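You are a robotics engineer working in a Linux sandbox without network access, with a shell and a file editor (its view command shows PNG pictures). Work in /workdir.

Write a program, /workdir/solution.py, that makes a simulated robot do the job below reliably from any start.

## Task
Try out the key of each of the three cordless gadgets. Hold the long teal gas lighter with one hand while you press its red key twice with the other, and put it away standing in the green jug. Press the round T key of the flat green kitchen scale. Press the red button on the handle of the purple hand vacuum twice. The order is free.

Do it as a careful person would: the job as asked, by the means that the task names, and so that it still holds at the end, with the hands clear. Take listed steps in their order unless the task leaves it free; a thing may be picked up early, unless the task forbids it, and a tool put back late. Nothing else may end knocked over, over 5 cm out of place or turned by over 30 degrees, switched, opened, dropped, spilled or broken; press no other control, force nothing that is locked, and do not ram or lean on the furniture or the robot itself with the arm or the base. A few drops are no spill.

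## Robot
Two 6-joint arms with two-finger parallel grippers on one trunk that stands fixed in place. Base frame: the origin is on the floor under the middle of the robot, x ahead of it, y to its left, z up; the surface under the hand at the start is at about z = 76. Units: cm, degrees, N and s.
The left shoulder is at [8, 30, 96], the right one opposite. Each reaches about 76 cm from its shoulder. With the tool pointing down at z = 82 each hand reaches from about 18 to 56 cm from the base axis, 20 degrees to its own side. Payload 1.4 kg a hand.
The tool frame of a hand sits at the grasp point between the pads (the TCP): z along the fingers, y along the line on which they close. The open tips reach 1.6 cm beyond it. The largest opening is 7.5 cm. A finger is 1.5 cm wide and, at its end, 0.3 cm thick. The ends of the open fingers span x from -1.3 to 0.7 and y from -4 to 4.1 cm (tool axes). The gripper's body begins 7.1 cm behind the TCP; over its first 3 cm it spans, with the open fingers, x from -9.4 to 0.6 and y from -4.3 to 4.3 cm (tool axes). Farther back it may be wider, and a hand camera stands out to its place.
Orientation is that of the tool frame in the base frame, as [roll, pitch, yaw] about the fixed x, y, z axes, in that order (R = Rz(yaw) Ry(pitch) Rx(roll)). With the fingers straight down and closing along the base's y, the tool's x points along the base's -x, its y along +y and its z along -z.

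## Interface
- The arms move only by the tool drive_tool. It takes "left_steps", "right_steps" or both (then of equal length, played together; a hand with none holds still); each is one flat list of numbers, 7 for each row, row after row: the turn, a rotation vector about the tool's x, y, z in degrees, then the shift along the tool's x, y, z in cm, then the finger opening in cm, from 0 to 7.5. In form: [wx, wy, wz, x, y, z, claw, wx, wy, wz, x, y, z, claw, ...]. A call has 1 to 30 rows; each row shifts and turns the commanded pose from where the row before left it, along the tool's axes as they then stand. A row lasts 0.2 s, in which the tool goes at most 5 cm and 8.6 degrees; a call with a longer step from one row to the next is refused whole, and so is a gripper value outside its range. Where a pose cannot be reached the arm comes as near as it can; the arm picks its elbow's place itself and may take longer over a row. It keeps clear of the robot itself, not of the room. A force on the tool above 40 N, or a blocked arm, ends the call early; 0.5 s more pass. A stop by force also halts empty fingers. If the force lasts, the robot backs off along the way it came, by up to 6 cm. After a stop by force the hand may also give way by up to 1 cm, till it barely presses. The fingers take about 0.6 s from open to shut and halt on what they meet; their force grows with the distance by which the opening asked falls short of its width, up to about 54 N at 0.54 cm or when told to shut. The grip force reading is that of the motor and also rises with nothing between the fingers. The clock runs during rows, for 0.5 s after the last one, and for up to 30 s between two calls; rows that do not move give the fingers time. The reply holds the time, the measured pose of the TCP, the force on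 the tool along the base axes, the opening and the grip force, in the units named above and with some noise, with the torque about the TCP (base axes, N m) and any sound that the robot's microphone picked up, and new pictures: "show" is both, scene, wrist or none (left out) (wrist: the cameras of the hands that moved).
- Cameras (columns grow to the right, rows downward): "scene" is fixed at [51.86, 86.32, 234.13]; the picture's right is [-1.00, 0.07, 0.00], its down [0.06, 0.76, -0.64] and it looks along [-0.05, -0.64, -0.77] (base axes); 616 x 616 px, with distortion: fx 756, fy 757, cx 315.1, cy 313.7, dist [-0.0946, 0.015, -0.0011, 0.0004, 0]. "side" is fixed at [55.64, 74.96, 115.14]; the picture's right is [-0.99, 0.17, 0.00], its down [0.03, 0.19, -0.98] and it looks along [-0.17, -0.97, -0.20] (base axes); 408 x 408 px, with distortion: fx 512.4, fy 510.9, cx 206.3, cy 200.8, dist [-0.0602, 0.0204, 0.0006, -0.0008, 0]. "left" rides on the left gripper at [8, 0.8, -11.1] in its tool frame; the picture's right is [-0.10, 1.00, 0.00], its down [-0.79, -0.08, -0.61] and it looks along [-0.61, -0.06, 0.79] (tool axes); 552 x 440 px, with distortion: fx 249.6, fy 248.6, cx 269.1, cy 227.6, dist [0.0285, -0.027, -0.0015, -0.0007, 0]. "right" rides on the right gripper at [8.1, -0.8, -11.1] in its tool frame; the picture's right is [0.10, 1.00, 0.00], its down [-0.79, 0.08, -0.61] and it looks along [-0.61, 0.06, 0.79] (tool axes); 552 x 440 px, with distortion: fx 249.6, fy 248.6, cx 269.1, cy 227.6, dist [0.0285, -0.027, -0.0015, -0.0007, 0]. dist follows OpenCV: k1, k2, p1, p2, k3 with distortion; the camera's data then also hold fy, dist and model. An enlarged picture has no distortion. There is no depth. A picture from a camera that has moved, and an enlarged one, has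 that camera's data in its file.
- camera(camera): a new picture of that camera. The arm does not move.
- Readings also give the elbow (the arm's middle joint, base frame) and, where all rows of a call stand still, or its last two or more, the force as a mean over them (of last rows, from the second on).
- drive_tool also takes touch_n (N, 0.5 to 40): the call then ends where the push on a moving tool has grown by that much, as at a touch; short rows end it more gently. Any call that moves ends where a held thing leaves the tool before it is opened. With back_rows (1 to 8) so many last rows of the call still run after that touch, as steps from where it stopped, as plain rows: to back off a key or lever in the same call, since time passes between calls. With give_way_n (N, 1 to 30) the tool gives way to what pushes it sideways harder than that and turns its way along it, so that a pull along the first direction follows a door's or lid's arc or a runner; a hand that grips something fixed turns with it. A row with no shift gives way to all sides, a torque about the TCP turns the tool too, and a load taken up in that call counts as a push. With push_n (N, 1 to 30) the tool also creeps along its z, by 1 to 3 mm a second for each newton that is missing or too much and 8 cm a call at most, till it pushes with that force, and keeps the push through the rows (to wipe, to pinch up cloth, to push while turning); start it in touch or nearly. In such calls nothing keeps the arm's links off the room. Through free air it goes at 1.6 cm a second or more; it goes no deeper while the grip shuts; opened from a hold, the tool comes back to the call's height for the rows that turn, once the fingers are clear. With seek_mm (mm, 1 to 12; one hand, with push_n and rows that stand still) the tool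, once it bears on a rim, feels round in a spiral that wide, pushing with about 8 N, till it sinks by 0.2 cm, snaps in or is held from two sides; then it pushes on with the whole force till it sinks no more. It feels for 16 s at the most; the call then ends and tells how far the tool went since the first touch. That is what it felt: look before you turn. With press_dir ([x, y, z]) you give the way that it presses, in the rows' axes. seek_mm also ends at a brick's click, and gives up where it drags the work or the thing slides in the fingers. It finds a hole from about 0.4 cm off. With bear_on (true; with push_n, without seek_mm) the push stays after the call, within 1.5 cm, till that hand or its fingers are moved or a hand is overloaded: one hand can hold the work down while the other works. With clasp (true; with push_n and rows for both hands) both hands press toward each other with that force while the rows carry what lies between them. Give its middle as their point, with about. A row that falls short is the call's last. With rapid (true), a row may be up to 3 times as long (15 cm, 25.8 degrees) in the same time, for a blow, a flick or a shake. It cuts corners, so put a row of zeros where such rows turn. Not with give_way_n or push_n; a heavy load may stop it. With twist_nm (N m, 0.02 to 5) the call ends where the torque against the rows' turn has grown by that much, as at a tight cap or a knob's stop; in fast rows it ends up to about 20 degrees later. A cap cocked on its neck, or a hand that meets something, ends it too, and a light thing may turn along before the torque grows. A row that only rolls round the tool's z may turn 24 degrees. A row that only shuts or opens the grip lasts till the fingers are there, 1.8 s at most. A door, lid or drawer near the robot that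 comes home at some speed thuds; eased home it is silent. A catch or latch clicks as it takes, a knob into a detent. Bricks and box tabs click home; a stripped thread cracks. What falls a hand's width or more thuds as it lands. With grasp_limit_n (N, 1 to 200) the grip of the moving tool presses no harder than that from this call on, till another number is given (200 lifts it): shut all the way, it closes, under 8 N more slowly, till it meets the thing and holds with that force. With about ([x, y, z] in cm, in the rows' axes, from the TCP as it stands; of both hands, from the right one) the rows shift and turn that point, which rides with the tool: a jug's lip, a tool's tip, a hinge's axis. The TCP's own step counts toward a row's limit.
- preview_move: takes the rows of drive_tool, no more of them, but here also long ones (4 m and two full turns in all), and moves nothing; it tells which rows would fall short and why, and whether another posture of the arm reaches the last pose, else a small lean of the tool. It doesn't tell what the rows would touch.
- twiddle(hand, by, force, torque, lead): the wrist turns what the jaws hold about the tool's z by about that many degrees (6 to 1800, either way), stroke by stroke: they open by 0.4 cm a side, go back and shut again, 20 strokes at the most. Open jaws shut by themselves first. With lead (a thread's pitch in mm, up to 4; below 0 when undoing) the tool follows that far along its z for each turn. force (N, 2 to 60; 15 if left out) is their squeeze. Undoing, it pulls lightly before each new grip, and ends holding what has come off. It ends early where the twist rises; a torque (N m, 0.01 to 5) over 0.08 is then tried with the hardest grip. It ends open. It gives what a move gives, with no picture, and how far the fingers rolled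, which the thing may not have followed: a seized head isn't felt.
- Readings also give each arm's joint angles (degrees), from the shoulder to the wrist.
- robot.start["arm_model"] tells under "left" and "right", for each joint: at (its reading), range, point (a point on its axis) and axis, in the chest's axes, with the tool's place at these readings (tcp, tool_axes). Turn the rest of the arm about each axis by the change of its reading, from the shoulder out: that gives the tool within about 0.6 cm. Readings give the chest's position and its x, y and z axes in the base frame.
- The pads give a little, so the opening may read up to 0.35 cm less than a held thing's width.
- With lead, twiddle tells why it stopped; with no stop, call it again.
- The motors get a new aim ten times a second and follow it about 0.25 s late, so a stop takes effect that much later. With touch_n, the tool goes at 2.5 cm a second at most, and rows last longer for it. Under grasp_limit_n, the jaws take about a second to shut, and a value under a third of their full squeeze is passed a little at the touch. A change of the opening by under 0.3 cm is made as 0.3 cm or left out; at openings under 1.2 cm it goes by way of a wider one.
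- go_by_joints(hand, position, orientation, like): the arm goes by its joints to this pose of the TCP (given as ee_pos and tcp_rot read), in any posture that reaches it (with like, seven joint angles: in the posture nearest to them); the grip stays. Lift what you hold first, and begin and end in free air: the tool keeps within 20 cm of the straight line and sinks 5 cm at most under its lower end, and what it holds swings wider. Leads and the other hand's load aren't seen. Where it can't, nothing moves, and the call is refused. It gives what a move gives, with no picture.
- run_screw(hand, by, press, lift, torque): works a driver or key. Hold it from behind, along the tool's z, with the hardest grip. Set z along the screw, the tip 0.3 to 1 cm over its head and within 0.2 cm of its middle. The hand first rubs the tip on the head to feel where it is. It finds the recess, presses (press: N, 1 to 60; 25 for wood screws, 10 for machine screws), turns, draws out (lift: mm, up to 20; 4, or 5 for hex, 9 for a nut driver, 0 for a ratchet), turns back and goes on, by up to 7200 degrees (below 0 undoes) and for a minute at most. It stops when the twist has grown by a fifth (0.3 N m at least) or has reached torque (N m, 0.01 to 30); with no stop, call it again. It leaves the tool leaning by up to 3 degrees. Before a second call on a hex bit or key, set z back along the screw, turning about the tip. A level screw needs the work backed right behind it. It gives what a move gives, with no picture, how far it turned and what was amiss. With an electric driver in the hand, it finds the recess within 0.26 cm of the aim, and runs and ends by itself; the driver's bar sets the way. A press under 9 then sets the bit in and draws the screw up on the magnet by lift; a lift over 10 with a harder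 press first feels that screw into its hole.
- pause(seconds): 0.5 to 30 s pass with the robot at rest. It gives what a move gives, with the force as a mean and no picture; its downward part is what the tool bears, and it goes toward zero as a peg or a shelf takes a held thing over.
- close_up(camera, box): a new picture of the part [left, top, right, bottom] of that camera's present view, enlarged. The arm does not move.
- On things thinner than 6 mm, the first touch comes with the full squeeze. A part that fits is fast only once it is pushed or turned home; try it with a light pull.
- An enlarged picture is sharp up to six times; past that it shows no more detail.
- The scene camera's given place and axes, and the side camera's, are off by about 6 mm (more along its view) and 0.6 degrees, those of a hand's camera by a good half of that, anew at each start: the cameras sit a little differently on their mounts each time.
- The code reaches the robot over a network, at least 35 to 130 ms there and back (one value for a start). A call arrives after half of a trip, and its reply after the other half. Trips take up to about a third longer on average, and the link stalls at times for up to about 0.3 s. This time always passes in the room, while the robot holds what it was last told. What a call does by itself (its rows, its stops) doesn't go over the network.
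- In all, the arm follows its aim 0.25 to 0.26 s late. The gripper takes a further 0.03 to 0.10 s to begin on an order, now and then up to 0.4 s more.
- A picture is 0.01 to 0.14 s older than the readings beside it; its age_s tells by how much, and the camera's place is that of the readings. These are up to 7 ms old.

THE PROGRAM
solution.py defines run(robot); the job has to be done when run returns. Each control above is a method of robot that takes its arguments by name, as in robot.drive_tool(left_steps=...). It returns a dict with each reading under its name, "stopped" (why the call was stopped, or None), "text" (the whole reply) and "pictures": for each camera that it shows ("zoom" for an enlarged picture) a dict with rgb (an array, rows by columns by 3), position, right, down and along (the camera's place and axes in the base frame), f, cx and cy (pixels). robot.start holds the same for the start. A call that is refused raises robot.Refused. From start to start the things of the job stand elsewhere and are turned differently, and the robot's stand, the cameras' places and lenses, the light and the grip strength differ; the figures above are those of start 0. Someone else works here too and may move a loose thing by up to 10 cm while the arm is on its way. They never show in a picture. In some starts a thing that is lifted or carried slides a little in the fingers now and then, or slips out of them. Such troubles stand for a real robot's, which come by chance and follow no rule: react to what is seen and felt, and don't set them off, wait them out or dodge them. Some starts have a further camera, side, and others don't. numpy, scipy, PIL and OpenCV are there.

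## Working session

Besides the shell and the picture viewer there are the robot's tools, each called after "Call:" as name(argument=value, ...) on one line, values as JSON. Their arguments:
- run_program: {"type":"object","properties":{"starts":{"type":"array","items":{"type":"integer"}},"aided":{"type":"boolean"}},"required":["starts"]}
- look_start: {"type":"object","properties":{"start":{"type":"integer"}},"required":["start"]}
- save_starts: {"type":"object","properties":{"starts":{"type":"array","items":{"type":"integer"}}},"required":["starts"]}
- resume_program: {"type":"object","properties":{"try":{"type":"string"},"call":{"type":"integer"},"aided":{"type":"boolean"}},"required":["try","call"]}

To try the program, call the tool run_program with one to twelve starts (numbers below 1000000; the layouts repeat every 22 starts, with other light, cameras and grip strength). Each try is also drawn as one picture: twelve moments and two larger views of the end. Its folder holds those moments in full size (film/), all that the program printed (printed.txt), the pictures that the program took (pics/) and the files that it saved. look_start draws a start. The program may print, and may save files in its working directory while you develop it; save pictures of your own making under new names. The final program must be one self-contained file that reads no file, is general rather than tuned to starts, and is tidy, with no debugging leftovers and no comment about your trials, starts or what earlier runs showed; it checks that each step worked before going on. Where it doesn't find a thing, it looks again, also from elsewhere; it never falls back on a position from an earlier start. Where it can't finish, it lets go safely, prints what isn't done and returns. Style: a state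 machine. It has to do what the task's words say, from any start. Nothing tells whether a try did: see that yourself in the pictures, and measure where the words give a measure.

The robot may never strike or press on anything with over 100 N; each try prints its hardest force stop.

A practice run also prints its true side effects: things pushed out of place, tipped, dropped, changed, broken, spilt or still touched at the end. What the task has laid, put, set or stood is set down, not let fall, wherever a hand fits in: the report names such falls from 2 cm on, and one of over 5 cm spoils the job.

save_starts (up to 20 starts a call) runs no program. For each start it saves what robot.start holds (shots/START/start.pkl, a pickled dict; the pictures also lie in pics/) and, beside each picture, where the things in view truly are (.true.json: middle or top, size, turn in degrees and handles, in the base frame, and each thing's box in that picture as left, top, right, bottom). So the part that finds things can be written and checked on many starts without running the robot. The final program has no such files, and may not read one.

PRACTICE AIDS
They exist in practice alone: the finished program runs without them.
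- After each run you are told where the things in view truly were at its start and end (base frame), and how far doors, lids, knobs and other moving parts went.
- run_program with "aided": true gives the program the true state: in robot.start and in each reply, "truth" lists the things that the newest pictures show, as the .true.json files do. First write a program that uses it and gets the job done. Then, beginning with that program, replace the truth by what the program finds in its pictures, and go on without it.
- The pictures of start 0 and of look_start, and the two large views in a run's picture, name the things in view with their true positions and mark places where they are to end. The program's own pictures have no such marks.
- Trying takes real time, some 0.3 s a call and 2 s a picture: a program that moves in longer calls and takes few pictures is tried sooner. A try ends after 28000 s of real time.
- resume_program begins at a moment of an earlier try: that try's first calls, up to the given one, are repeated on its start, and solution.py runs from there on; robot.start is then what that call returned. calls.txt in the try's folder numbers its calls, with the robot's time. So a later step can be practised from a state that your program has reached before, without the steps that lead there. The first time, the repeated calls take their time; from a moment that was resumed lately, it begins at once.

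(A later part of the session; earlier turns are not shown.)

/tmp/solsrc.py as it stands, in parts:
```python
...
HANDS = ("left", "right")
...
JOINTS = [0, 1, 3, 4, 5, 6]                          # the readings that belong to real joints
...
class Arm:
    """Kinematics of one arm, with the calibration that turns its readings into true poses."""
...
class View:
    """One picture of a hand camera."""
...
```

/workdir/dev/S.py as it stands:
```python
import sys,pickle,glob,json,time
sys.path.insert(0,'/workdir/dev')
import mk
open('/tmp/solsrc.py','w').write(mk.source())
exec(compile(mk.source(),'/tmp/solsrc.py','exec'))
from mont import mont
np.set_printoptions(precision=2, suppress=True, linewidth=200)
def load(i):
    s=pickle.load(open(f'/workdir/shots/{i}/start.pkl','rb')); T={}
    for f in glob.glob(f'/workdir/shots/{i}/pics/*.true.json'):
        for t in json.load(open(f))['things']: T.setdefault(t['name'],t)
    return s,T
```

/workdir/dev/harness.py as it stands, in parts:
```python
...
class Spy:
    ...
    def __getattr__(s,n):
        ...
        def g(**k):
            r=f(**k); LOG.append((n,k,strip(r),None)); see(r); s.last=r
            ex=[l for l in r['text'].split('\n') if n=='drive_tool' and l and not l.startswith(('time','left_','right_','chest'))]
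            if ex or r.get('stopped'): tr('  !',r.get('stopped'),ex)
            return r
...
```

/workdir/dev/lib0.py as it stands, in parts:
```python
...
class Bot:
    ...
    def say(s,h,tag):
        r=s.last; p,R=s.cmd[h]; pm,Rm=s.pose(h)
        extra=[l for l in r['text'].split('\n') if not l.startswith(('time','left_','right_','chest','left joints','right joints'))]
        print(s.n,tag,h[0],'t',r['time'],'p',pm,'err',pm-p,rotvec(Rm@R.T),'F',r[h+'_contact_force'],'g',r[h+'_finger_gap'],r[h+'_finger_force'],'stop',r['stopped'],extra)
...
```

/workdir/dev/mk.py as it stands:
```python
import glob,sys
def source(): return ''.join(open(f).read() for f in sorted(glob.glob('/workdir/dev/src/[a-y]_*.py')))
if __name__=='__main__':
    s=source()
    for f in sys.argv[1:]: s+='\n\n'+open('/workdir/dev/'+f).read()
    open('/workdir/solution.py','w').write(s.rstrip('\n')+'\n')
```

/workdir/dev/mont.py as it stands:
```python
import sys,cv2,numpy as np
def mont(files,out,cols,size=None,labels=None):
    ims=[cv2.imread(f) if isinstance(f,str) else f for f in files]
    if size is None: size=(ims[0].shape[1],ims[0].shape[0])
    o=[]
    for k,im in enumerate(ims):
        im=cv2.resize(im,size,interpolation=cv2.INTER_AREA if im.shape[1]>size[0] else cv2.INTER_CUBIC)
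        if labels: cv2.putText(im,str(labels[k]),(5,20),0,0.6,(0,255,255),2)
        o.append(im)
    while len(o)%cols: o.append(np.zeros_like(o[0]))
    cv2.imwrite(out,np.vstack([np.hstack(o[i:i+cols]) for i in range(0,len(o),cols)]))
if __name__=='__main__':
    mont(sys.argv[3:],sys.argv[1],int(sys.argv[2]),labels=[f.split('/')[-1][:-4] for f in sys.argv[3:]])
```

Call:
run_program(starts=[0,3,10,14,27,31])

```text
start 0: the program ran to its end; ended at 25 s after 19 calls; force stops 0; side effects: none; picture: runs/007_start0/film.png
truly, at the start (base frame, cm): gas lighter middle [51.7, -24.2, 77.5], turned 107.0 degrees; lighter trigger middle [52.9, -28.0, 79.4], slid to -0.0 (shut 0.0, open 0.4); jug middle [62.3, -54.8, 84.0], turned 72.0 degrees; kitchen scale tare button middle [47.5, 1.9, 77.4], slid to -0.0 (shut 0.0, open 0.2); hand vacuum power button middle [66.3, -25.6, 91.2], slid to -0.0 (shut 0.0, open 0.2); capsule lid middle [59.0, 38.3, 100.1], turned to -0.0 degrees (shut 0.0, open 100.0); coffee machine middle [65.7, 37.7, 87.6], turned -95.0 degrees; hand vacuum middle [67.0, -17.6, 83.6], turned -95.0 degrees; coffee key middle [68.1, 33.9, 96.5], slid to -0.0 (shut 0.0, open 0.4); kitchen scale middle [54.0, 5.3, 76.6], turned -95.0 degrees; water tank middle [75.7, 36.7, 86.7], turned -95.0 degrees; coffee machine cord middle [76.4, 27.6, 77.4]; toaster cancel button middle [63.1, 61.1, 79.8], slid to -0.0 (shut 0.0, open 0.2); coffee machine plug middle [81.0, 22.7, 86.0], turned -98.0 degrees; toaster browning dial middle [69.0, 60.1, 79.8], turned to 100.0 degrees (shut 0.0, open 250.0); sixth sideboard door middle [46.5, -17.4, 46.5], turned to 0.0 degrees (shut 0.0, open 95.0)
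truly, at the end (base frame, cm): gas lighter middle [51.7, -24.2, 77.5], turned 107.0 degrees; lighter trigger middle [52.9, -28.0, 79.4], slid to -0.0 (shut 0.0, open 0.4); jug middle [62.3, -54.8, 84.0], turned 72.0 degrees; kitchen scale tare button middle [47.5, 1.9, 77.4], slid to -0.0 (shut 0.0, open 0.2); hand vacuum power button middle [66.3, -25.6, 91.2], slid to -0.0 (shut 0.0, open 0.2); hand vacuum middle [67.0, -17.6, 83.6], turned -95.0 degrees; kitchen scale middle [54.0, 5.3, 76.6], turned -95.0 degrees; capsule lid middle [59.0, 38.3, 100.1], turned to -0.0 degrees (shut 0.0, open 100.0); coffee key middle [68.1, 33.9, 96.5], slid to -0.0 (shut 0.0, open 0.4); coffee machine middle [65.7, 37.7, 87.6], turned -95.0 degrees; coffee machine plug middle [81.0, 22.7, 86.0], turned -98.0 degrees; coffee machine cord middle [76.4, 27.6, 77.4]; water tank middle [75.7, 36.7, 86.7], turned -95.0 degrees
truly, parts that move: lighter trigger slides from 0 (shut) to 4 (open) mm: -0 at the start, -0 to -0 on the way, -0 at the end; kitchen scale tare button slides from 0 (shut) to 2 (open) mm: -0 at the start, -0 to -0 on the way, -0 at the end; hand vacuum power button slides from 0 (shut) to 2 (open) mm: -0 at the start, -0 to -0 on the way, -0 at the end; capsule lid turns from 0 (shut) to 100 (open) degrees: -0 at the start, -0 to -0 on the way, -0 at the end; coffee key slides from 0 (shut) to 4 (open) mm: -0 at the start, -0 to -0 on the way, -0 at the end; toaster cancel button slides from 0 (shut) to 2 (open) mm: -0 at the start, -0 to -0 on the way, -0 at the end; toaster browning dial turns from 0 (shut) to 250 (open) degrees: 100 at the start, 100 to 100 on the way, 100 at the end; sixth sideboard door turns from 0 (shut) to 95 (open) degrees: 0 at the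 start, 0 to 0 on the way, 0 at the end

start 3: the program ran to its end; ended at 25 s after 19 calls; force stops 0; side effects: none; picture: runs/007_start3/film.png
truly, at the start (base frame, cm): gas lighter middle [53.3, -30.5, 77.5], turned -71.0 degrees; lighter trigger middle [52.0, -26.7, 79.4], slid to -0.0 (shut 0.0, open 0.4); jug middle [49.7, -52.3, 84.0], turned 4.0 degrees; kitchen scale tare button middle [47.5, -1.1, 77.4], slid to -0.0 (shut 0.0, open 0.2); hand vacuum power button middle [66.3, -28.6, 91.2], slid to -0.0 (shut 0.0, open 0.2); capsule lid middle [59.0, 38.3, 100.1], turned to -0.0 degrees (shut 0.0, open 100.0); right larder door middle [4.5, -78.7, 99.4], turned to 0.0 degrees (shut 0.0, open 88.0); coffee machine middle [65.7, 37.7, 87.6], turned -95.0 degrees; kitchen scale middle [54.0, 2.3, 76.6], turned -95.0 degrees; water tank middle [75.7, 36.7, 86.7], turned -95.0 degrees; coffee machine cord middle [76.4, 27.6, 77.4]; toaster cancel button middle [63.1, 61.1, 79.8], slid to -0.0 (shut 0.0, open 0.2); coffee machine plug middle [81.0, 22.7, 86.0], turned -98.0 degrees; toaster browning dial middle [69.0, 60.1, 79.8], turned to 100.0 degrees (shut 0.0, open 250.0); fifth sideboard door middle [50.0, 19.7, 46.5], turned to 0.0 degrees (shut 0.0, open 95.0); pea can middle [22.2, -89.5, 123.4], turned -175.0 degrees
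truly, at the end (base frame, cm): gas lighter middle [53.3, -30.5, 77.5], turned -71.0 degrees; lighter trigger middle [52.0, -26.7, 79.4], slid to -0.0 (shut 0.0, open 0.4); jug middle [49.7, -52.3, 84.0], turned 4.0 degrees; kitchen scale tare button middle [47.5, -1.1, 77.4], slid to -0.0 (shut 0.0, open 0.2); hand vacuum power button middle [66.3, -28.6, 91.2], slid to -0.0 (shut 0.0, open 0.2); hand vacuum middle [67.0, -20.6, 83.6], turned -95.0 degrees; kitchen scale middle [54.0, 2.3, 76.6], turned -95.0 degrees; capsule lid middle [59.0, 38.3, 100.1], turned to -0.0 degrees (shut 0.0, open 100.0); coffee key middle [68.1, 33.9, 96.5], slid to -0.0 (shut 0.0, open 0.4); coffee machine middle [65.7, 37.7, 87.6], turned -95.0 degrees; coffee machine plug middle [81.0, 22.7, 86.0], turned -98.0 degrees; coffee machine cord middle [76.4, 27.6, 77.4]; water tank middle [75.7, 36.7, 86.7], turned -95.0 degrees
truly, parts that move: lighter trigger slides from 0 (shut) to 4 (open) mm: -0 at the start, -0 to -0 on the way, -0 at the end; kitchen scale tare button slides from 0 (shut) to 2 (open) mm: -0 at the start, -0 to -0 on the way, -0 at the end; hand vacuum power button slides from 0 (shut) to 2 (open) mm: -0 at the start, -0 to -0 on the way, -0 at the end; capsule lid turns from 0 (shut) to 100 (open) degrees: -0 at the start, -0 to -0 on the way, -0 at the end; right larder door turns from 0 (shut) to 88 (open) degrees: 0 at the start, 0 to 0 on the way, 0 at the end; toaster cancel button slides from 0 (shut) to 2 (open) mm: -0 at the start, -0 to -0 on the way, -0 at the end; toaster browning dial turns from 0 (shut) to 250 (open) degrees: 100 at the start, 100 to 100 on the way, 100 at the end; fifth sideboard door turns from 0 (shut) to 95 (open) degrees: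 0 at the start, 0 to 0 on the way, 0 at the end

start 10: the program ran to its end; ended at 24 s after 19 calls; force stops 0; side effects: none; picture: runs/007_start10/film.png
truly, at the start (base frame, cm): gas lighter middle [53.1, -17.6, 77.5], turned -77.0 degrees; lighter trigger middle [52.2, -13.7, 79.4], slid to -0.0 (shut 0.0, open 0.4); jug middle [51.7, -48.9, 84.0], turned -56.0 degrees; kitchen scale tare button middle [47.5, 5.5, 77.4], slid to -0.0 (shut 0.0, open 0.2); hand vacuum power button middle [66.3, -22.0, 91.2], slid to -0.0 (shut 0.0, open 0.2); capsule lid middle [59.0, 38.3, 100.1], turned to -0.0 degrees (shut 0.0, open 100.0); coffee machine middle [65.7, 37.7, 87.6], turned -95.0 degrees; kitchen scale middle [54.0, 8.9, 76.6], turned -95.0 degrees; coffee key middle [68.1, 33.9, 96.5], slid to -0.0 (shut 0.0, open 0.4); hand vacuum middle [67.0, -14.0, 83.6], turned -95.0 degrees; water tank middle [75.7, 36.7, 86.7], turned -95.0 degrees; coffee machine cord middle [76.4, 27.6, 77.4]; toaster cancel button middle [63.1, 61.1, 79.8], slid to -0.0 (shut 0.0, open 0.2); coffee machine plug middle [81.0, 22.7, 86.0], turned -98.0 degrees; toaster browning dial middle [69.0, 60.1, 79.8], turned to 100.0 degrees (shut 0.0, open 250.0); sixth sideboard door middle [46.5, -17.4, 46.5], turned to 0.0 degrees (shut 0.0, open 95.0)
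truly, at the end (base frame, cm): gas lighter middle [53.1, -17.6, 77.5], turned -77.0 degrees; lighter trigger middle [52.2, -13.7, 79.4], slid to -0.0 (shut 0.0, open 0.4); jug middle [51.7, -48.9, 84.0], turned -56.0 degrees; kitchen scale tare button middle [47.5, 5.5, 77.4], slid to -0.0 (shut 0.0, open 0.2); hand vacuum power button middle [66.3, -22.0, 91.2], slid to -0.0 (shut 0.0, open 0.2); kitchen scale middle [54.0, 8.9, 76.6], turned -95.0 degrees; hand vacuum middle [67.0, -14.0, 83.6], turned -95.0 degrees; capsule lid middle [59.0, 38.3, 100.1], turned to -0.0 degrees (shut 0.0, open 100.0); coffee key middle [68.1, 33.9, 96.5], slid to -0.0 (shut 0.0, open 0.4); coffee machine middle [65.7, 37.7, 87.6], turned -95.0 degrees; coffee machine plug middle [81.0, 22.7, 86.0], turned -98.0 degrees; coffee machine cord middle [76.4, 27.6, 77.4]; water tank middle [75.7, 36.7, 86.7], turned -95.0 degrees
truly, parts that move: lighter trigger slides from 0 (shut) to 4 (open) mm: -0 at the start, -0 to -0 on the way, -0 at the end; kitchen scale tare button slides from 0 (shut) to 2 (open) mm: -0 at the start, -0 to -0 on the way, -0 at the end; hand vacuum power button slides from 0 (shut) to 2 (open) mm: -0 at the start, -0 to -0 on the way, -0 at the end; capsule lid turns from 0 (shut) to 100 (open) degrees: -0 at the start, -0 to -0 on the way, -0 at the end; coffee key slides from 0 (shut) to 4 (open) mm: -0 at the start, -0 to -0 on the way, -0 at the end; toaster cancel button slides from 0 (shut) to 2 (open) mm: -0 at the start, -0 to -0 on the way, -0 at the end; toaster browning dial turns from 0 (shut) to 250 (open) degrees: 100 at the start, 100 to 100 on the way, 100 at the end; sixth sideboard door turns from 0 (shut) to 95 (open) degrees: 0 at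 the start, 0 to 0 on the way, 0 at the end

start 14: the program ran to its end; ended at 24 s after 19 calls; force stops 0; side effects: none; picture: runs/007_start14/film.png
truly, at the start (base frame, cm): gas lighter middle [51.1, -26.6, 77.5], turned -124.0 degrees; lighter trigger middle [53.4, -23.3, 79.4], slid to -0.0 (shut 0.0, open 0.4); jug middle [49.0, -53.1, 84.0], turned 69.0 degrees; kitchen scale tare button middle [47.5, 1.7, 77.4], slid to -0.0 (shut 0.0, open 0.2); hand vacuum power button middle [66.3, -25.8, 91.2], slid to -0.0 (shut 0.0, open 0.2); capsule lid middle [59.0, 33.3, 100.1], turned to -0.0 degrees (shut 0.0, open 100.0); coffee machine middle [65.7, 32.7, 87.6], turned -95.0 degrees; hand vacuum middle [67.0, -17.8, 83.6], turned -95.0 degrees; coffee key middle [68.1, 28.9, 96.5], slid to -0.0 (shut 0.0, open 0.4); kitchen scale middle [54.0, 5.1, 76.6], turned -95.0 degrees; water tank middle [75.7, 31.7, 86.7], turned -95.0 degrees; toaster cancel button middle [63.1, 56.1, 79.8], slid to -0.0 (shut 0.0, open 0.2); coffee machine cord middle [76.4, 22.6, 77.4]; toaster browning dial middle [69.0, 55.1, 79.8], turned to 100.0 degrees (shut 0.0, open 250.0); coffee machine plug middle [81.0, 17.7, 86.0], turned -98.0 degrees; sixth sideboard door middle [46.5, -22.4, 46.5], turned to 0.0 degrees (shut 0.0, open 95.0)
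truly, at the end (base frame, cm): gas lighter middle [51.1, -26.6, 77.5], turned -124.0 degrees; lighter trigger middle [53.4, -23.3, 79.4], slid to -0.0 (shut 0.0, open 0.4); jug middle [49.0, -53.1, 84.0], turned 69.0 degrees; kitchen scale tare button middle [47.5, 1.7, 77.4], slid to -0.0 (shut 0.0, open 0.2); hand vacuum power button middle [66.3, -25.8, 91.2], slid to -0.0 (shut 0.0, open 0.2); hand vacuum middle [67.0, -17.8, 83.6], turned -95.0 degrees; kitchen scale middle [54.0, 5.1, 76.6], turned -95.0 degrees; capsule lid middle [59.0, 33.3, 100.1], turned to -0.0 degrees (shut 0.0, open 100.0); coffee key middle [68.1, 28.9, 96.5], slid to -0.0 (shut 0.0, open 0.4); coffee machine middle [65.7, 32.7, 87.6], turned -95.0 degrees; coffee machine plug middle [81.0, 17.7, 86.0], turned -98.0 degrees; water tank middle [75.7, 31.7, 86.7], turned -95.0 degrees; coffee machine cord middle [76.4, 22.6, 77.4]
truly, parts that move: lighter trigger slides from 0 (shut) to 4 (open) mm: -0 at the start, -0 to -0 on the way, -0 at the end; kitchen scale tare button slides from 0 (shut) to 2 (open) mm: -0 at the start, -0 to -0 on the way, -0 at the end; hand vacuum power button slides from 0 (shut) to 2 (open) mm: -0 at the start, -0 to -0 on the way, -0 at the end; capsule lid turns from 0 (shut) to 100 (open) degrees: -0 at the start, -0 to -0 on the way, -0 at the end; coffee key slides from 0 (shut) to 4 (open) mm: -0 at the start, -0 to -0 on the way, -0 at the end; toaster cancel button slides from 0 (shut) to 2 (open) mm: -0 at the start, -0 to -0 on the way, -0 at the end; toaster browning dial turns from 0 (shut) to 250 (open) degrees: 100 at the start, 100 to 100 on the way, 100 at the end; sixth sideboard door turns from 0 (shut) to 95 (open) degrees: 0 at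 the start, 0 to 0 on the way, 0 at the end

start 27: the program ran to its end; ended at 25 s after 19 calls; force stops 0; side effects: none; picture: runs/007_start27/film.png
truly, at the start (base frame, cm): gas lighter middle [51.7, -31.9, 77.5], turned -69.0 degrees; lighter trigger middle [50.2, -28.2, 79.4], slid to -0.0 (shut 0.0, open 0.4); jug middle [49.0, -55.8, 84.0], turned 60.0 degrees; kitchen scale tare button middle [47.5, -2.2, 77.4], slid to -0.0 (shut 0.0, open 0.2); hand vacuum power button middle [66.3, -29.7, 91.2], slid to -0.0 (shut 0.0, open 0.2); capsule lid middle [59.0, 33.3, 100.1], turned to -0.0 degrees (shut 0.0, open 100.0); coffee machine middle [65.7, 32.7, 87.6], turned -95.0 degrees; right larder door middle [4.5, -83.7, 99.4], turned to 0.0 degrees (shut 0.0, open 88.0); coffee key middle [68.1, 28.9, 96.5], slid to -0.0 (shut 0.0, open 0.4); kitchen scale middle [54.0, 1.2, 76.6], turned -95.0 degrees; water tank middle [75.7, 31.7, 86.7], turned -95.0 degrees; toaster cancel button middle [63.1, 56.1, 79.8], slid to -0.0 (shut 0.0, open 0.2); coffee machine cord middle [76.4, 22.6, 77.4]; toaster browning dial middle [69.0, 55.1, 79.8], turned to 100.0 degrees (shut 0.0, open 250.0); coffee machine plug middle [81.0, 17.7, 86.0], turned -98.0 degrees
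truly, at the end (base frame, cm): gas lighter middle [51.7, -31.9, 77.5], turned -69.0 degrees; lighter trigger middle [50.2, -28.2, 79.4], slid to -0.0 (shut 0.0, open 0.4); jug middle [49.0, -55.8, 84.0], turned 60.0 degrees; kitchen scale tare button middle [47.5, -2.2, 77.4], slid to -0.0 (shut 0.0, open 0.2); hand vacuum power button middle [66.3, -29.7, 91.2], slid to -0.0 (shut 0.0, open 0.2); hand vacuum middle [67.0, -21.7, 83.6], turned -95.0 degrees; kitchen scale middle [54.0, 1.2, 76.6], turned -95.0 degrees; capsule lid middle [59.0, 33.3, 100.1], turned to -0.0 degrees (shut 0.0, open 100.0); coffee key middle [68.1, 28.9, 96.5], slid to -0.0 (shut 0.0, open 0.4); coffee machine middle [65.7, 32.7, 87.6], turned -95.0 degrees; coffee machine plug middle [81.0, 17.7, 86.0], turned -98.0 degrees; water tank middle [75.7, 31.7, 86.7], turned -95.0 degrees; coffee machine cord middle [76.4, 22.6, 77.4]
truly, parts that move: lighter trigger slides from 0 (shut) to 4 (open) mm: -0 at the start, -0 to -0 on the way, -0 at the end; kitchen scale tare button slides from 0 (shut) to 2 (open) mm: -0 at the start, -0 to -0 on the way, -0 at the end; hand vacuum power button slides from 0 (shut) to 2 (open) mm: -0 at the start, -0 to -0 on the way, -0 at the end; capsule lid turns from 0 (shut) to 100 (open) degrees: -0 at the start, -0 to -0 on the way, -0 at the end; right larder door turns from 0 (shut) to 88 (open) degrees: 0 at the start, 0 to 0 on the way, 0 at the end; coffee key slides from 0 (shut) to 4 (open) mm: -0 at the start, -0 to -0 on the way, -0 at the end; toaster cancel button slides from 0 (shut) to 2 (open) mm: -0 at the start, -0 to -0 on the way, -0 at the end; toaster browning dial turns from 0 (shut) to 250 (open) degrees: 100 at the start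, 100 to 100 on the way, 100 at the end

start 31: the program ran to its end; ended at 23 s after 19 calls; force stops 0; side effects: none; picture: runs/007_start31/film.png
truly, at the start (base frame, cm): gas lighter middle [50.6, -23.5, 77.5], turned -103.0 degrees; lighter trigger middle [51.5, -19.6, 79.4], slid to -0.0 (shut 0.0, open 0.4); jug middle [55.9, -52.0, 84.0], turned -31.0 degrees; kitchen scale tare button middle [47.5, 3.8, 77.4], slid to -0.0 (shut 0.0, open 0.2); hand vacuum power button middle [66.3, -23.7, 91.2], slid to -0.0 (shut 0.0, open 0.2); capsule lid middle [59.0, 38.3, 100.1], turned to -0.0 degrees (shut 0.0, open 100.0); coffee machine middle [65.7, 37.7, 87.6], turned -95.0 degrees; kitchen scale middle [54.0, 7.2, 76.6], turned -95.0 degrees; hand vacuum middle [67.0, -15.7, 83.6], turned -95.0 degrees; water tank middle [75.7, 36.7, 86.7], turned -95.0 degrees; cup middle [52.9, -47.1, 58.5], turned -95.0 degrees; coffee machine cord middle [76.4, 27.6, 77.4]; toaster cancel button middle [63.1, 61.1, 79.8], slid to -0.0 (shut 0.0, open 0.2); coffee machine plug middle [81.0, 22.7, 86.0], turned -98.0 degrees; toaster browning dial middle [69.0, 60.1, 79.8], turned to 100.0 degrees (shut 0.0, open 250.0); sixth sideboard door middle [46.5, -17.4, 46.5], turned to 0.0 degrees (shut 0.0, open 95.0)
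truly, at the end (base frame, cm): gas lighter middle [50.6, -23.5, 77.5], turned -103.0 degrees; lighter trigger middle [51.5, -19.6, 79.4], slid to -0.0 (shut 0.0, open 0.4); jug middle [55.9, -52.0, 84.0], turned -31.0 degrees; kitchen scale tare button middle [47.5, 3.8, 77.4], slid to -0.0 (shut 0.0, open 0.2); hand vacuum power button middle [66.3, -23.7, 91.2], slid to -0.0 (shut 0.0, open 0.2); kitchen scale middle [54.0, 7.2, 76.6], turned -95.0 degrees; hand vacuum middle [67.0, -15.7, 83.6], turned -95.0 degrees; capsule lid middle [59.0, 38.3, 100.1], turned to -0.0 degrees (shut 0.0, open 100.0); coffee key middle [68.1, 33.9, 96.5], slid to -0.0 (shut 0.0, open 0.4); coffee machine middle [65.7, 37.7, 87.6], turned -95.0 degrees; coffee machine plug middle [81.0, 22.7, 86.0], turned -98.0 degrees; coffee machine cord middle [76.4, 27.6, 77.4]; water tank middle [75.7, 36.7, 86.7], turned -95.0 degrees
truly, parts that move: lighter trigger slides from 0 (shut) to 4 (open) mm: -0 at the start, -0 to -0 on the way, -0 at the end; kitchen scale tare button slides from 0 (shut) to 2 (open) mm: -0 at the start, -0 to -0 on the way, -0 at the end; hand vacuum power button slides from 0 (shut) to 2 (open) mm: -0 at the start, -0 to -0 on the way, -0 at the end; capsule lid turns from 0 (shut) to 100 (open) degrees: -0 at the start, -0 to -0 on the way, -0 at the end; toaster cancel button slides from 0 (shut) to 2 (open) mm: -0 at the start, -0 to -0 on the way, -0 at the end; toaster browning dial turns from 0 (shut) to 250 (open) degrees: 100 at the start, 100 to 100 on the way, 100 at the end; sixth sideboard door turns from 0 (shut) to 95 (open) degrees: 0 at the start, 0 to 0 on the way, 0 at the end; coffee key slides from 0 (shut) to 4 (open) mm: -0 at the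 start, -0 to -0 on the way, -0 at the end
```

```bash
cd /workdir; cat >> dev/S.py <<'EOF'
def getlog(run):
    d=sorted(glob.glob(f'/workdir/runs/{run}'))[-1]; L=pickle.load(open(d+'/log.pkl','rb'))
    for i,(n,k,r,_) in enumerate(L):
        for c,p in r.get('pictures',{}).items():
            f=glob.glob(f'{d}/pics/{i:03d}_{c}*.png'); p['rgb']=cv2.imread(f[0])[...,::-1].copy() if f else None
    return L
class Replay:
    class Refused(Exception): pass
    def __init__(s,L): s.L=L; s.start=L[0][2]; s.i=0
    def __getattr__(s,n):
        def g(**k):
            s.i+=1
            if s.i>=len(s.L) or s.L[s.i][0]!=n: raise KeyboardInterrupt('replay diverged at %d'%s.i)
            return s.L[s.i][2]
        return g
def viewsof(L,arms,upto=None):
    V={}; q={}
    for i,(n,k,r,_) in enumerate(L[:upto]):
        for a in arms:
            if a.hand+'_joint angles' in r: q[a]=np.array(r[a.hand+'_joint angles'])[JOINTS]
        for c,p in r.get('pictures',{}).items():
            h=k['camera'] if c=='zoom' else c
            if h in HANDS and i: a=arms[HANDS.index(h)]; V[i]=View(p,a,q[a])
    return V
def bgr(v): return v.rgb[...,::-1].copy()
EOF
cat runs/007_start0/trace.txt runs/007_start10/trace.txt | cut -c1-330; ls runs/007_start0/pics | head -30 | tr '\n' ' '; python3 - <<'EOF'
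import sys; sys.path.insert(0,'dev')
from S import *
L=getlog('007_start3'); arms=[Arm(L[0][2],h) for h in HANDS]; V=viewsof(L,arms); print(V.keys(), L[3][2].keys())
ks=list(V); ks=ks[::2]+ks[1::2]
mont([bgr(V[k]) for k in ks],'dev/m1.png',4,(414,330),labels=ks)
EOF
```

```text
[1]   ! None ["left joints allow a turn about the tool's z of: [120.0, -120.0]", "right joints allow a turn about the tool's z of: [120.0, -120.0]"]
[2]   ! None ["left joints allow a turn about the tool's z of: [110.0, -130.0]", "right joints allow a turn about the tool's z of: [120.0, -120.0]"]
[2] left move [10.4 -0.2 -2.6  0.5 -1.8 -8.6] lag [-0.05 -0.19 -0.66  0.34 -0.21 -0.35]
[2] right move [ 0.2  6.4 -7.5  2.9  0.1  0.2] lag [ 0.06  0.87 -0.85  0.68  0.3   0.07]
[5]   ! None ["left joints allow a turn about the tool's z of: [110.0, -130.0]", "right joints allow a turn about the tool's z of: [120.0, -120.0]"]
[5] left move [ 11.9   8.7 -28.7   4.7  -3.6  -1.7] lag [-0.01  0.49 -0.64  0.34 -0.36 -0.39]
[5] right move [-11.2  -1.7 -12.2  -3.9   1.6   2.7] lag [-0.23 -0.47 -0.62 -0.36  0.44  0.42]
[8]   ! None ["left joints allow a turn about the tool's z of: [200.0, -40.0]", "right joints allow a turn about the tool's z of: [40.0, -200.0]"]
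[8] left move [ -6.8  -8.1  30.1 -21.6   3.4  86.1] lag [-0.13 -0.81  0.67 -0.58  0.24  0.54]
[8] right move [  7.2  -5.2  24.2 -19.8  -3.1  73.5] lag [ 0.18 -0.59  0.22 -0.27 -0.16  0.51]
[11]   ! None ["left joints allow a turn about the tool's z of: [90.0, -150.0]", "right joints allow a turn about the tool's z of: [150.0, -90.0]"]
[11] left move [   3.    20.7  -28.4   15.1  -25.5 -105.9] lag [ 0.17  0.4  -0.21  0.24 -0.5  -0.37]
[11] right move [   3.    16.5  -19.2   13.1  -27.7 -101.5] lag [ 0.13  0.48 -0.34 -0.02 -0.6  -0.47]
[14]   ! None ["left joints allow a turn about the tool's z of: [140.0, -100.0]", "right joints allow a turn about the tool's z of: [60.0, -180.0]"]
[14] left move [ 12.8 -10.5  20.7 -12.9  48.1  47.1] lag [ 0.14 -0.59  0.28 -0.19  0.46  0.2 ]
[14] right move [  9.7   4.  -10.7  13.4  56.6  81. ] lag [ 0.28  0.58 -0.41  0.28  0.71  0.38]
[17]   ! None ["left joints allow a turn about the tool's z of: [120.0, -120.0]", "right joints allow a turn about the tool's z of: [120.0, -120.0]"]
[17] left move [ -4.6  21.9 -36.9  13.9 -19.3 -15.1] lag [-0.3   1.05 -1.17  0.74 -0.18 -0.27]
[17] right move [  1.1   3.4  -5.1 -11.2 -26.8 -55.3] lag [ 0.12  0.62 -0.3  -0.22 -0.37 -0.45]
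[19] 0.07742159915943762 [(array([-0.26,  0.25, -0.  , -0.68,  1.05,  1.69]), array([ 0.05,  0.19, -0.12,  0.02,  0.04, -0.06]), array([-0.25, -0.32,  0.18])), (array([0.48, 0.03, 0.17, 5.27, 0.18, 2.21]), array([ 0.02,  0.15, -0.94,  0.03, -0.27, -0.13]), array([ 2.28, -0.38, -0.43]))]
[1]   ! None ["left joints allow a turn about the tool's z of: [120.0, -120.0]", "right joints allow a turn about the tool's z of: [120.0, -120.0]"]
[2]   ! None ["left joints allow a turn about the tool's z of: [110.0, -130.0]", "right joints allow a turn about the tool's z of: [120.0, -120.0]"]
[2] left move [ 9.9 -0.1 -3.1  0.9 -2.4 -8.7] lag [ 0.31 -0.1  -0.26  0.15 -0.22 -0.17]
[2] right move [ 0.3  6.1 -7.3  2.8 -0.1  0.1] lag [ 0.1   0.79 -0.71  0.41 -0.2   0.3 ]
[5]   ! None ["left joints allow a turn about the tool's z of: [110.0, -130.0]", "right joints allow a turn about the tool's z of: [120.0, -120.0]"]
[5] left move [ 12.    8.8 -28.4   4.5  -3.8  -1.8] lag [ 0.26  0.48 -0.54  0.35 -0.18 -0.11]
[5] right move [-11.3  -2.2 -12.2  -4.5   1.3   3. ] lag [-0.09 -0.05 -0.49 -0.03  0.26  0.34]
[8]   ! None ["left joints allow a turn about the tool's z of: [200.0, -40.0]", "right joints allow a turn about the tool's z of: [40.0, -200.0]"]
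[8] left move [ -6.5  -8.4  30.4 -21.6   3.7  86.6] lag [-0.16 -0.51  0.44 -0.57  0.12  0.32]
[8] right move [  7.4  -4.8  24.  -19.2  -3.3  73.6] lag [ 0.1  -0.59  0.6  -0.56 -0.15  0.32]
[11]   ! None ["left joints allow a turn about the tool's z of: [90.0, -150.0]", "right joints allow a turn about the tool's z of: [150.0, -90.0]"]
[11] left move [   2.9   20.7  -28.3   15.   -25.7 -106.1] lag [ 0.23  0.69 -0.51  0.36 -0.41 -0.4 ]
[11] right move [   2.9   16.1  -18.3   12.4  -28.  -101.6] lag [ 0.18  0.89 -0.87  0.38 -0.28 -0.53]
[14]   ! None ["left joints allow a turn about the tool's z of: [140.0, -100.0]", "right joints allow a turn about the tool's z of: [60.0, -180.0]"]
[14] left move [ 12.8 -10.1  20.2 -12.5  48.4  46.8] lag [ 0.21 -0.71  0.5  -0.5   0.25  0.49]
[14] right move [  9.8   4.4 -11.3  14.   57.2  80.8] lag [ 0.21  0.61 -0.41  0.14  0.41  0.49]
[17]   ! None ["left joints allow a turn about the tool's z of: [120.0, -120.0]", "right joints allow a turn about the tool's z of: [120.0, -120.0]"]
[17] left move [ -4.6  22.1 -37.5  14.1 -19.5 -14.9] lag [-0.22  0.72 -0.35  0.23 -0.19 -0.18]
[17] right move [  1.1   3.7  -5.3 -10.8 -27.1 -55.1] lag [ 0.06  0.36 -0.1  -0.77 -0.36 -0.53]
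[19] 0.09396142709884209 [(array([ 0.  ,  0.07,  0.2 ,  0.81, -4.16, -1.71]), array([-0.16,  0.16,  0.28, -0.3 , -0.04,  0.13]), array([0.46, 1.07, 0.02])), (array([-0.  , -0.2 ,  0.58,  0.71, -1.03, -2.35]), array([-0.08,  0.19, -0.  ,  0.08,  0.39,  0.25]), array([ 0.58, -0.12,  0.04]))]
000_left.json 000_left.png 000_right.json 000_right.png 000_scene.json 000_scene.png 000_side.json 000_side.png 003_left.json 003_left.png 004_right.json 004_right.png 007_left.json 007_left.png 008_right.json 008_right.png 010_left.json 010_left.png 011_right.json 011_right.png 015_left.json 015_left.png 016_right.json 016_right.png 018_left.json 018_left.png 019_right.json 019_right.png 022_left.json 022_left.png Traceback (most recent call last):
  File "<stdin>", line 3, in <module>
  File "/workdir/dev/S.py", line 35, in viewsof
    if h in HANDS and i: a=arms[HANDS.index(h)]; V[i]=View(p,a,q[a])
                                                      ~~~~^^^^^^^^^^
  File "/tmp/solsrc.py", line 186, in __init__
    self.size = np.array(self.rgb.shape[1::-1])
                         ^^^^^^^^^^^^^^
AttributeError: 'NoneType' object has no attribute 'shape'
```

View /workdir/dev/m1.png

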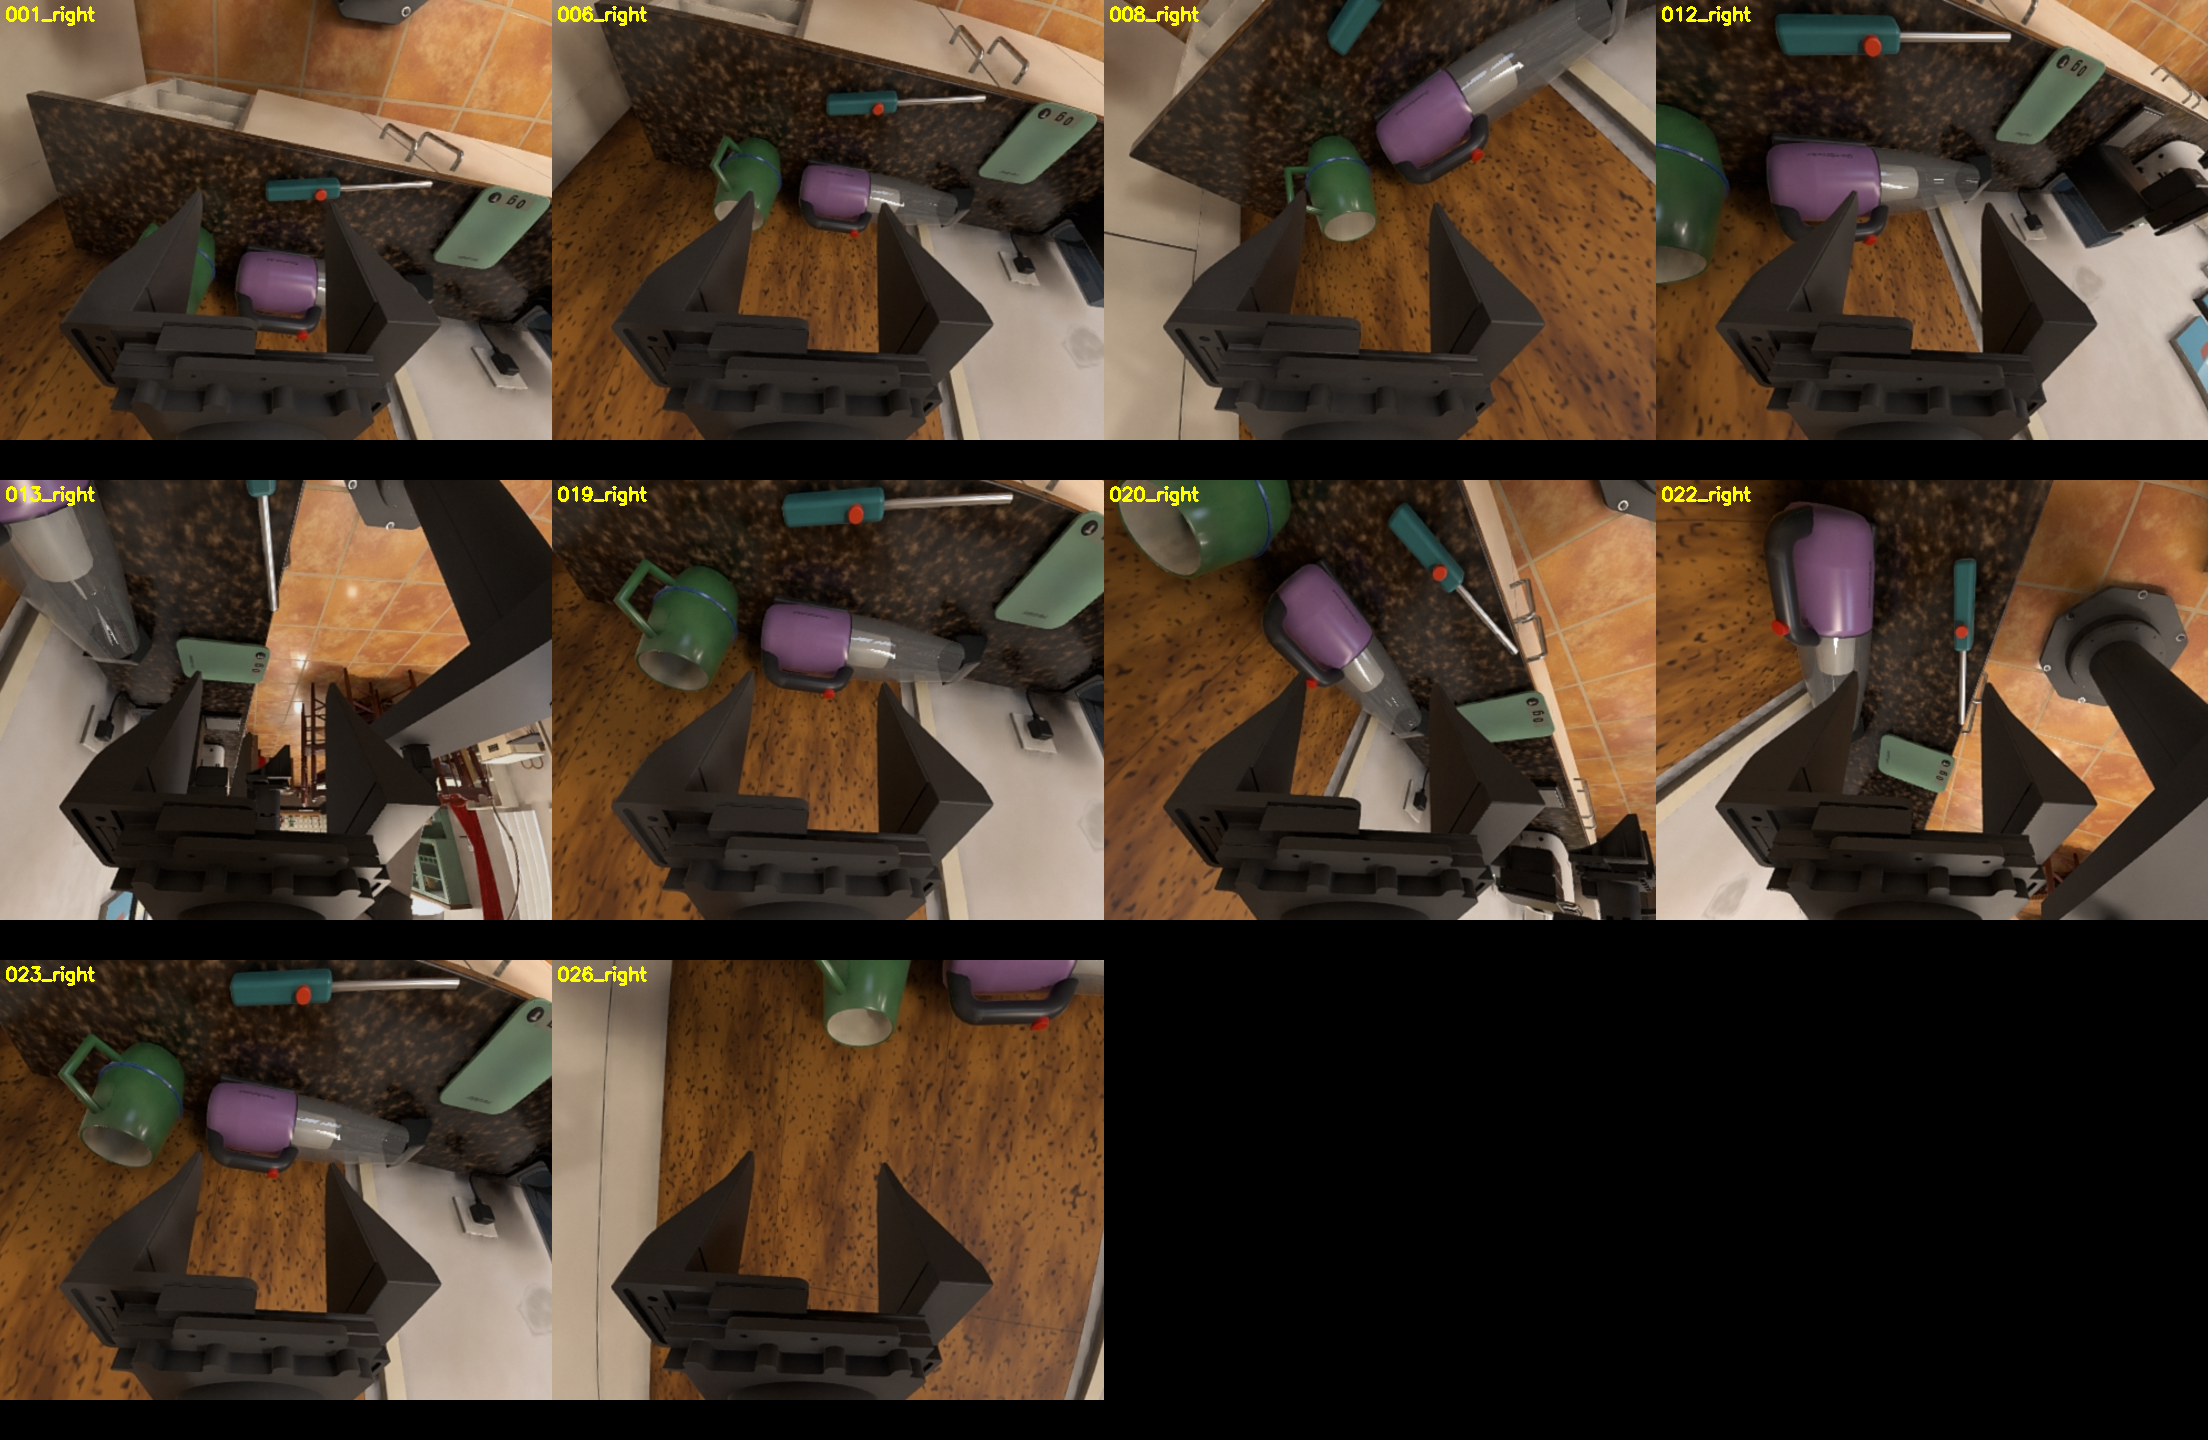

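```bash
cd /workdir; python3 - <<'EOF'
s=open('dev/S.py').read()
a=s.index("    for i,(n,k,r,_) in enumerate(L):\n        for c,p"); b=s.index("    return L")
s=s[:a]+'''    F={}
    for i,(n,k,r,_) in enumerate(L):
        for c,p in r.get('pictures',{}).items():
            if c not in F: F[c]=sorted(f for f in glob.glob(f'{d}/pics/*.png') if (('zoom' in f) if c=='zoom' else f.endswith(c+'.png') and 'zoom' not in f))
            p['rgb']=cv2.imread(F[c].pop(0))[...,::-1].copy()
'''+s[b:]
open('dev/S.py','w').write(s)
s=open('dev/harness.py').read()
s=s.replace("'right_','chest')","'right_','chest','left joints','right joints')")
open('dev/harness.py','w').write(s)
EOF
rm dev/m1.png; python3 - <<'EOF'
import sys; sys.path.insert(0,'dev')
from S import *
L=getlog('007_start3'); arms=[Arm(L[0][2],h) for h in HANDS]; V=viewsof(L,arms); print(V.keys(), L[3][2].keys())
ks=list(V); ks=ks[::2]+ks[1::2]
mont([bgr(V[k]) for k in ks],'dev/m1.png',4,(414,330),labels=ks)
EOF
```

```text
dict_keys([3, 4, 6, 7, 9, 10, 12, 13, 15, 16, 18, 19]) dict_keys(['stopped', 'text', 'taken', 'pictures'])
```

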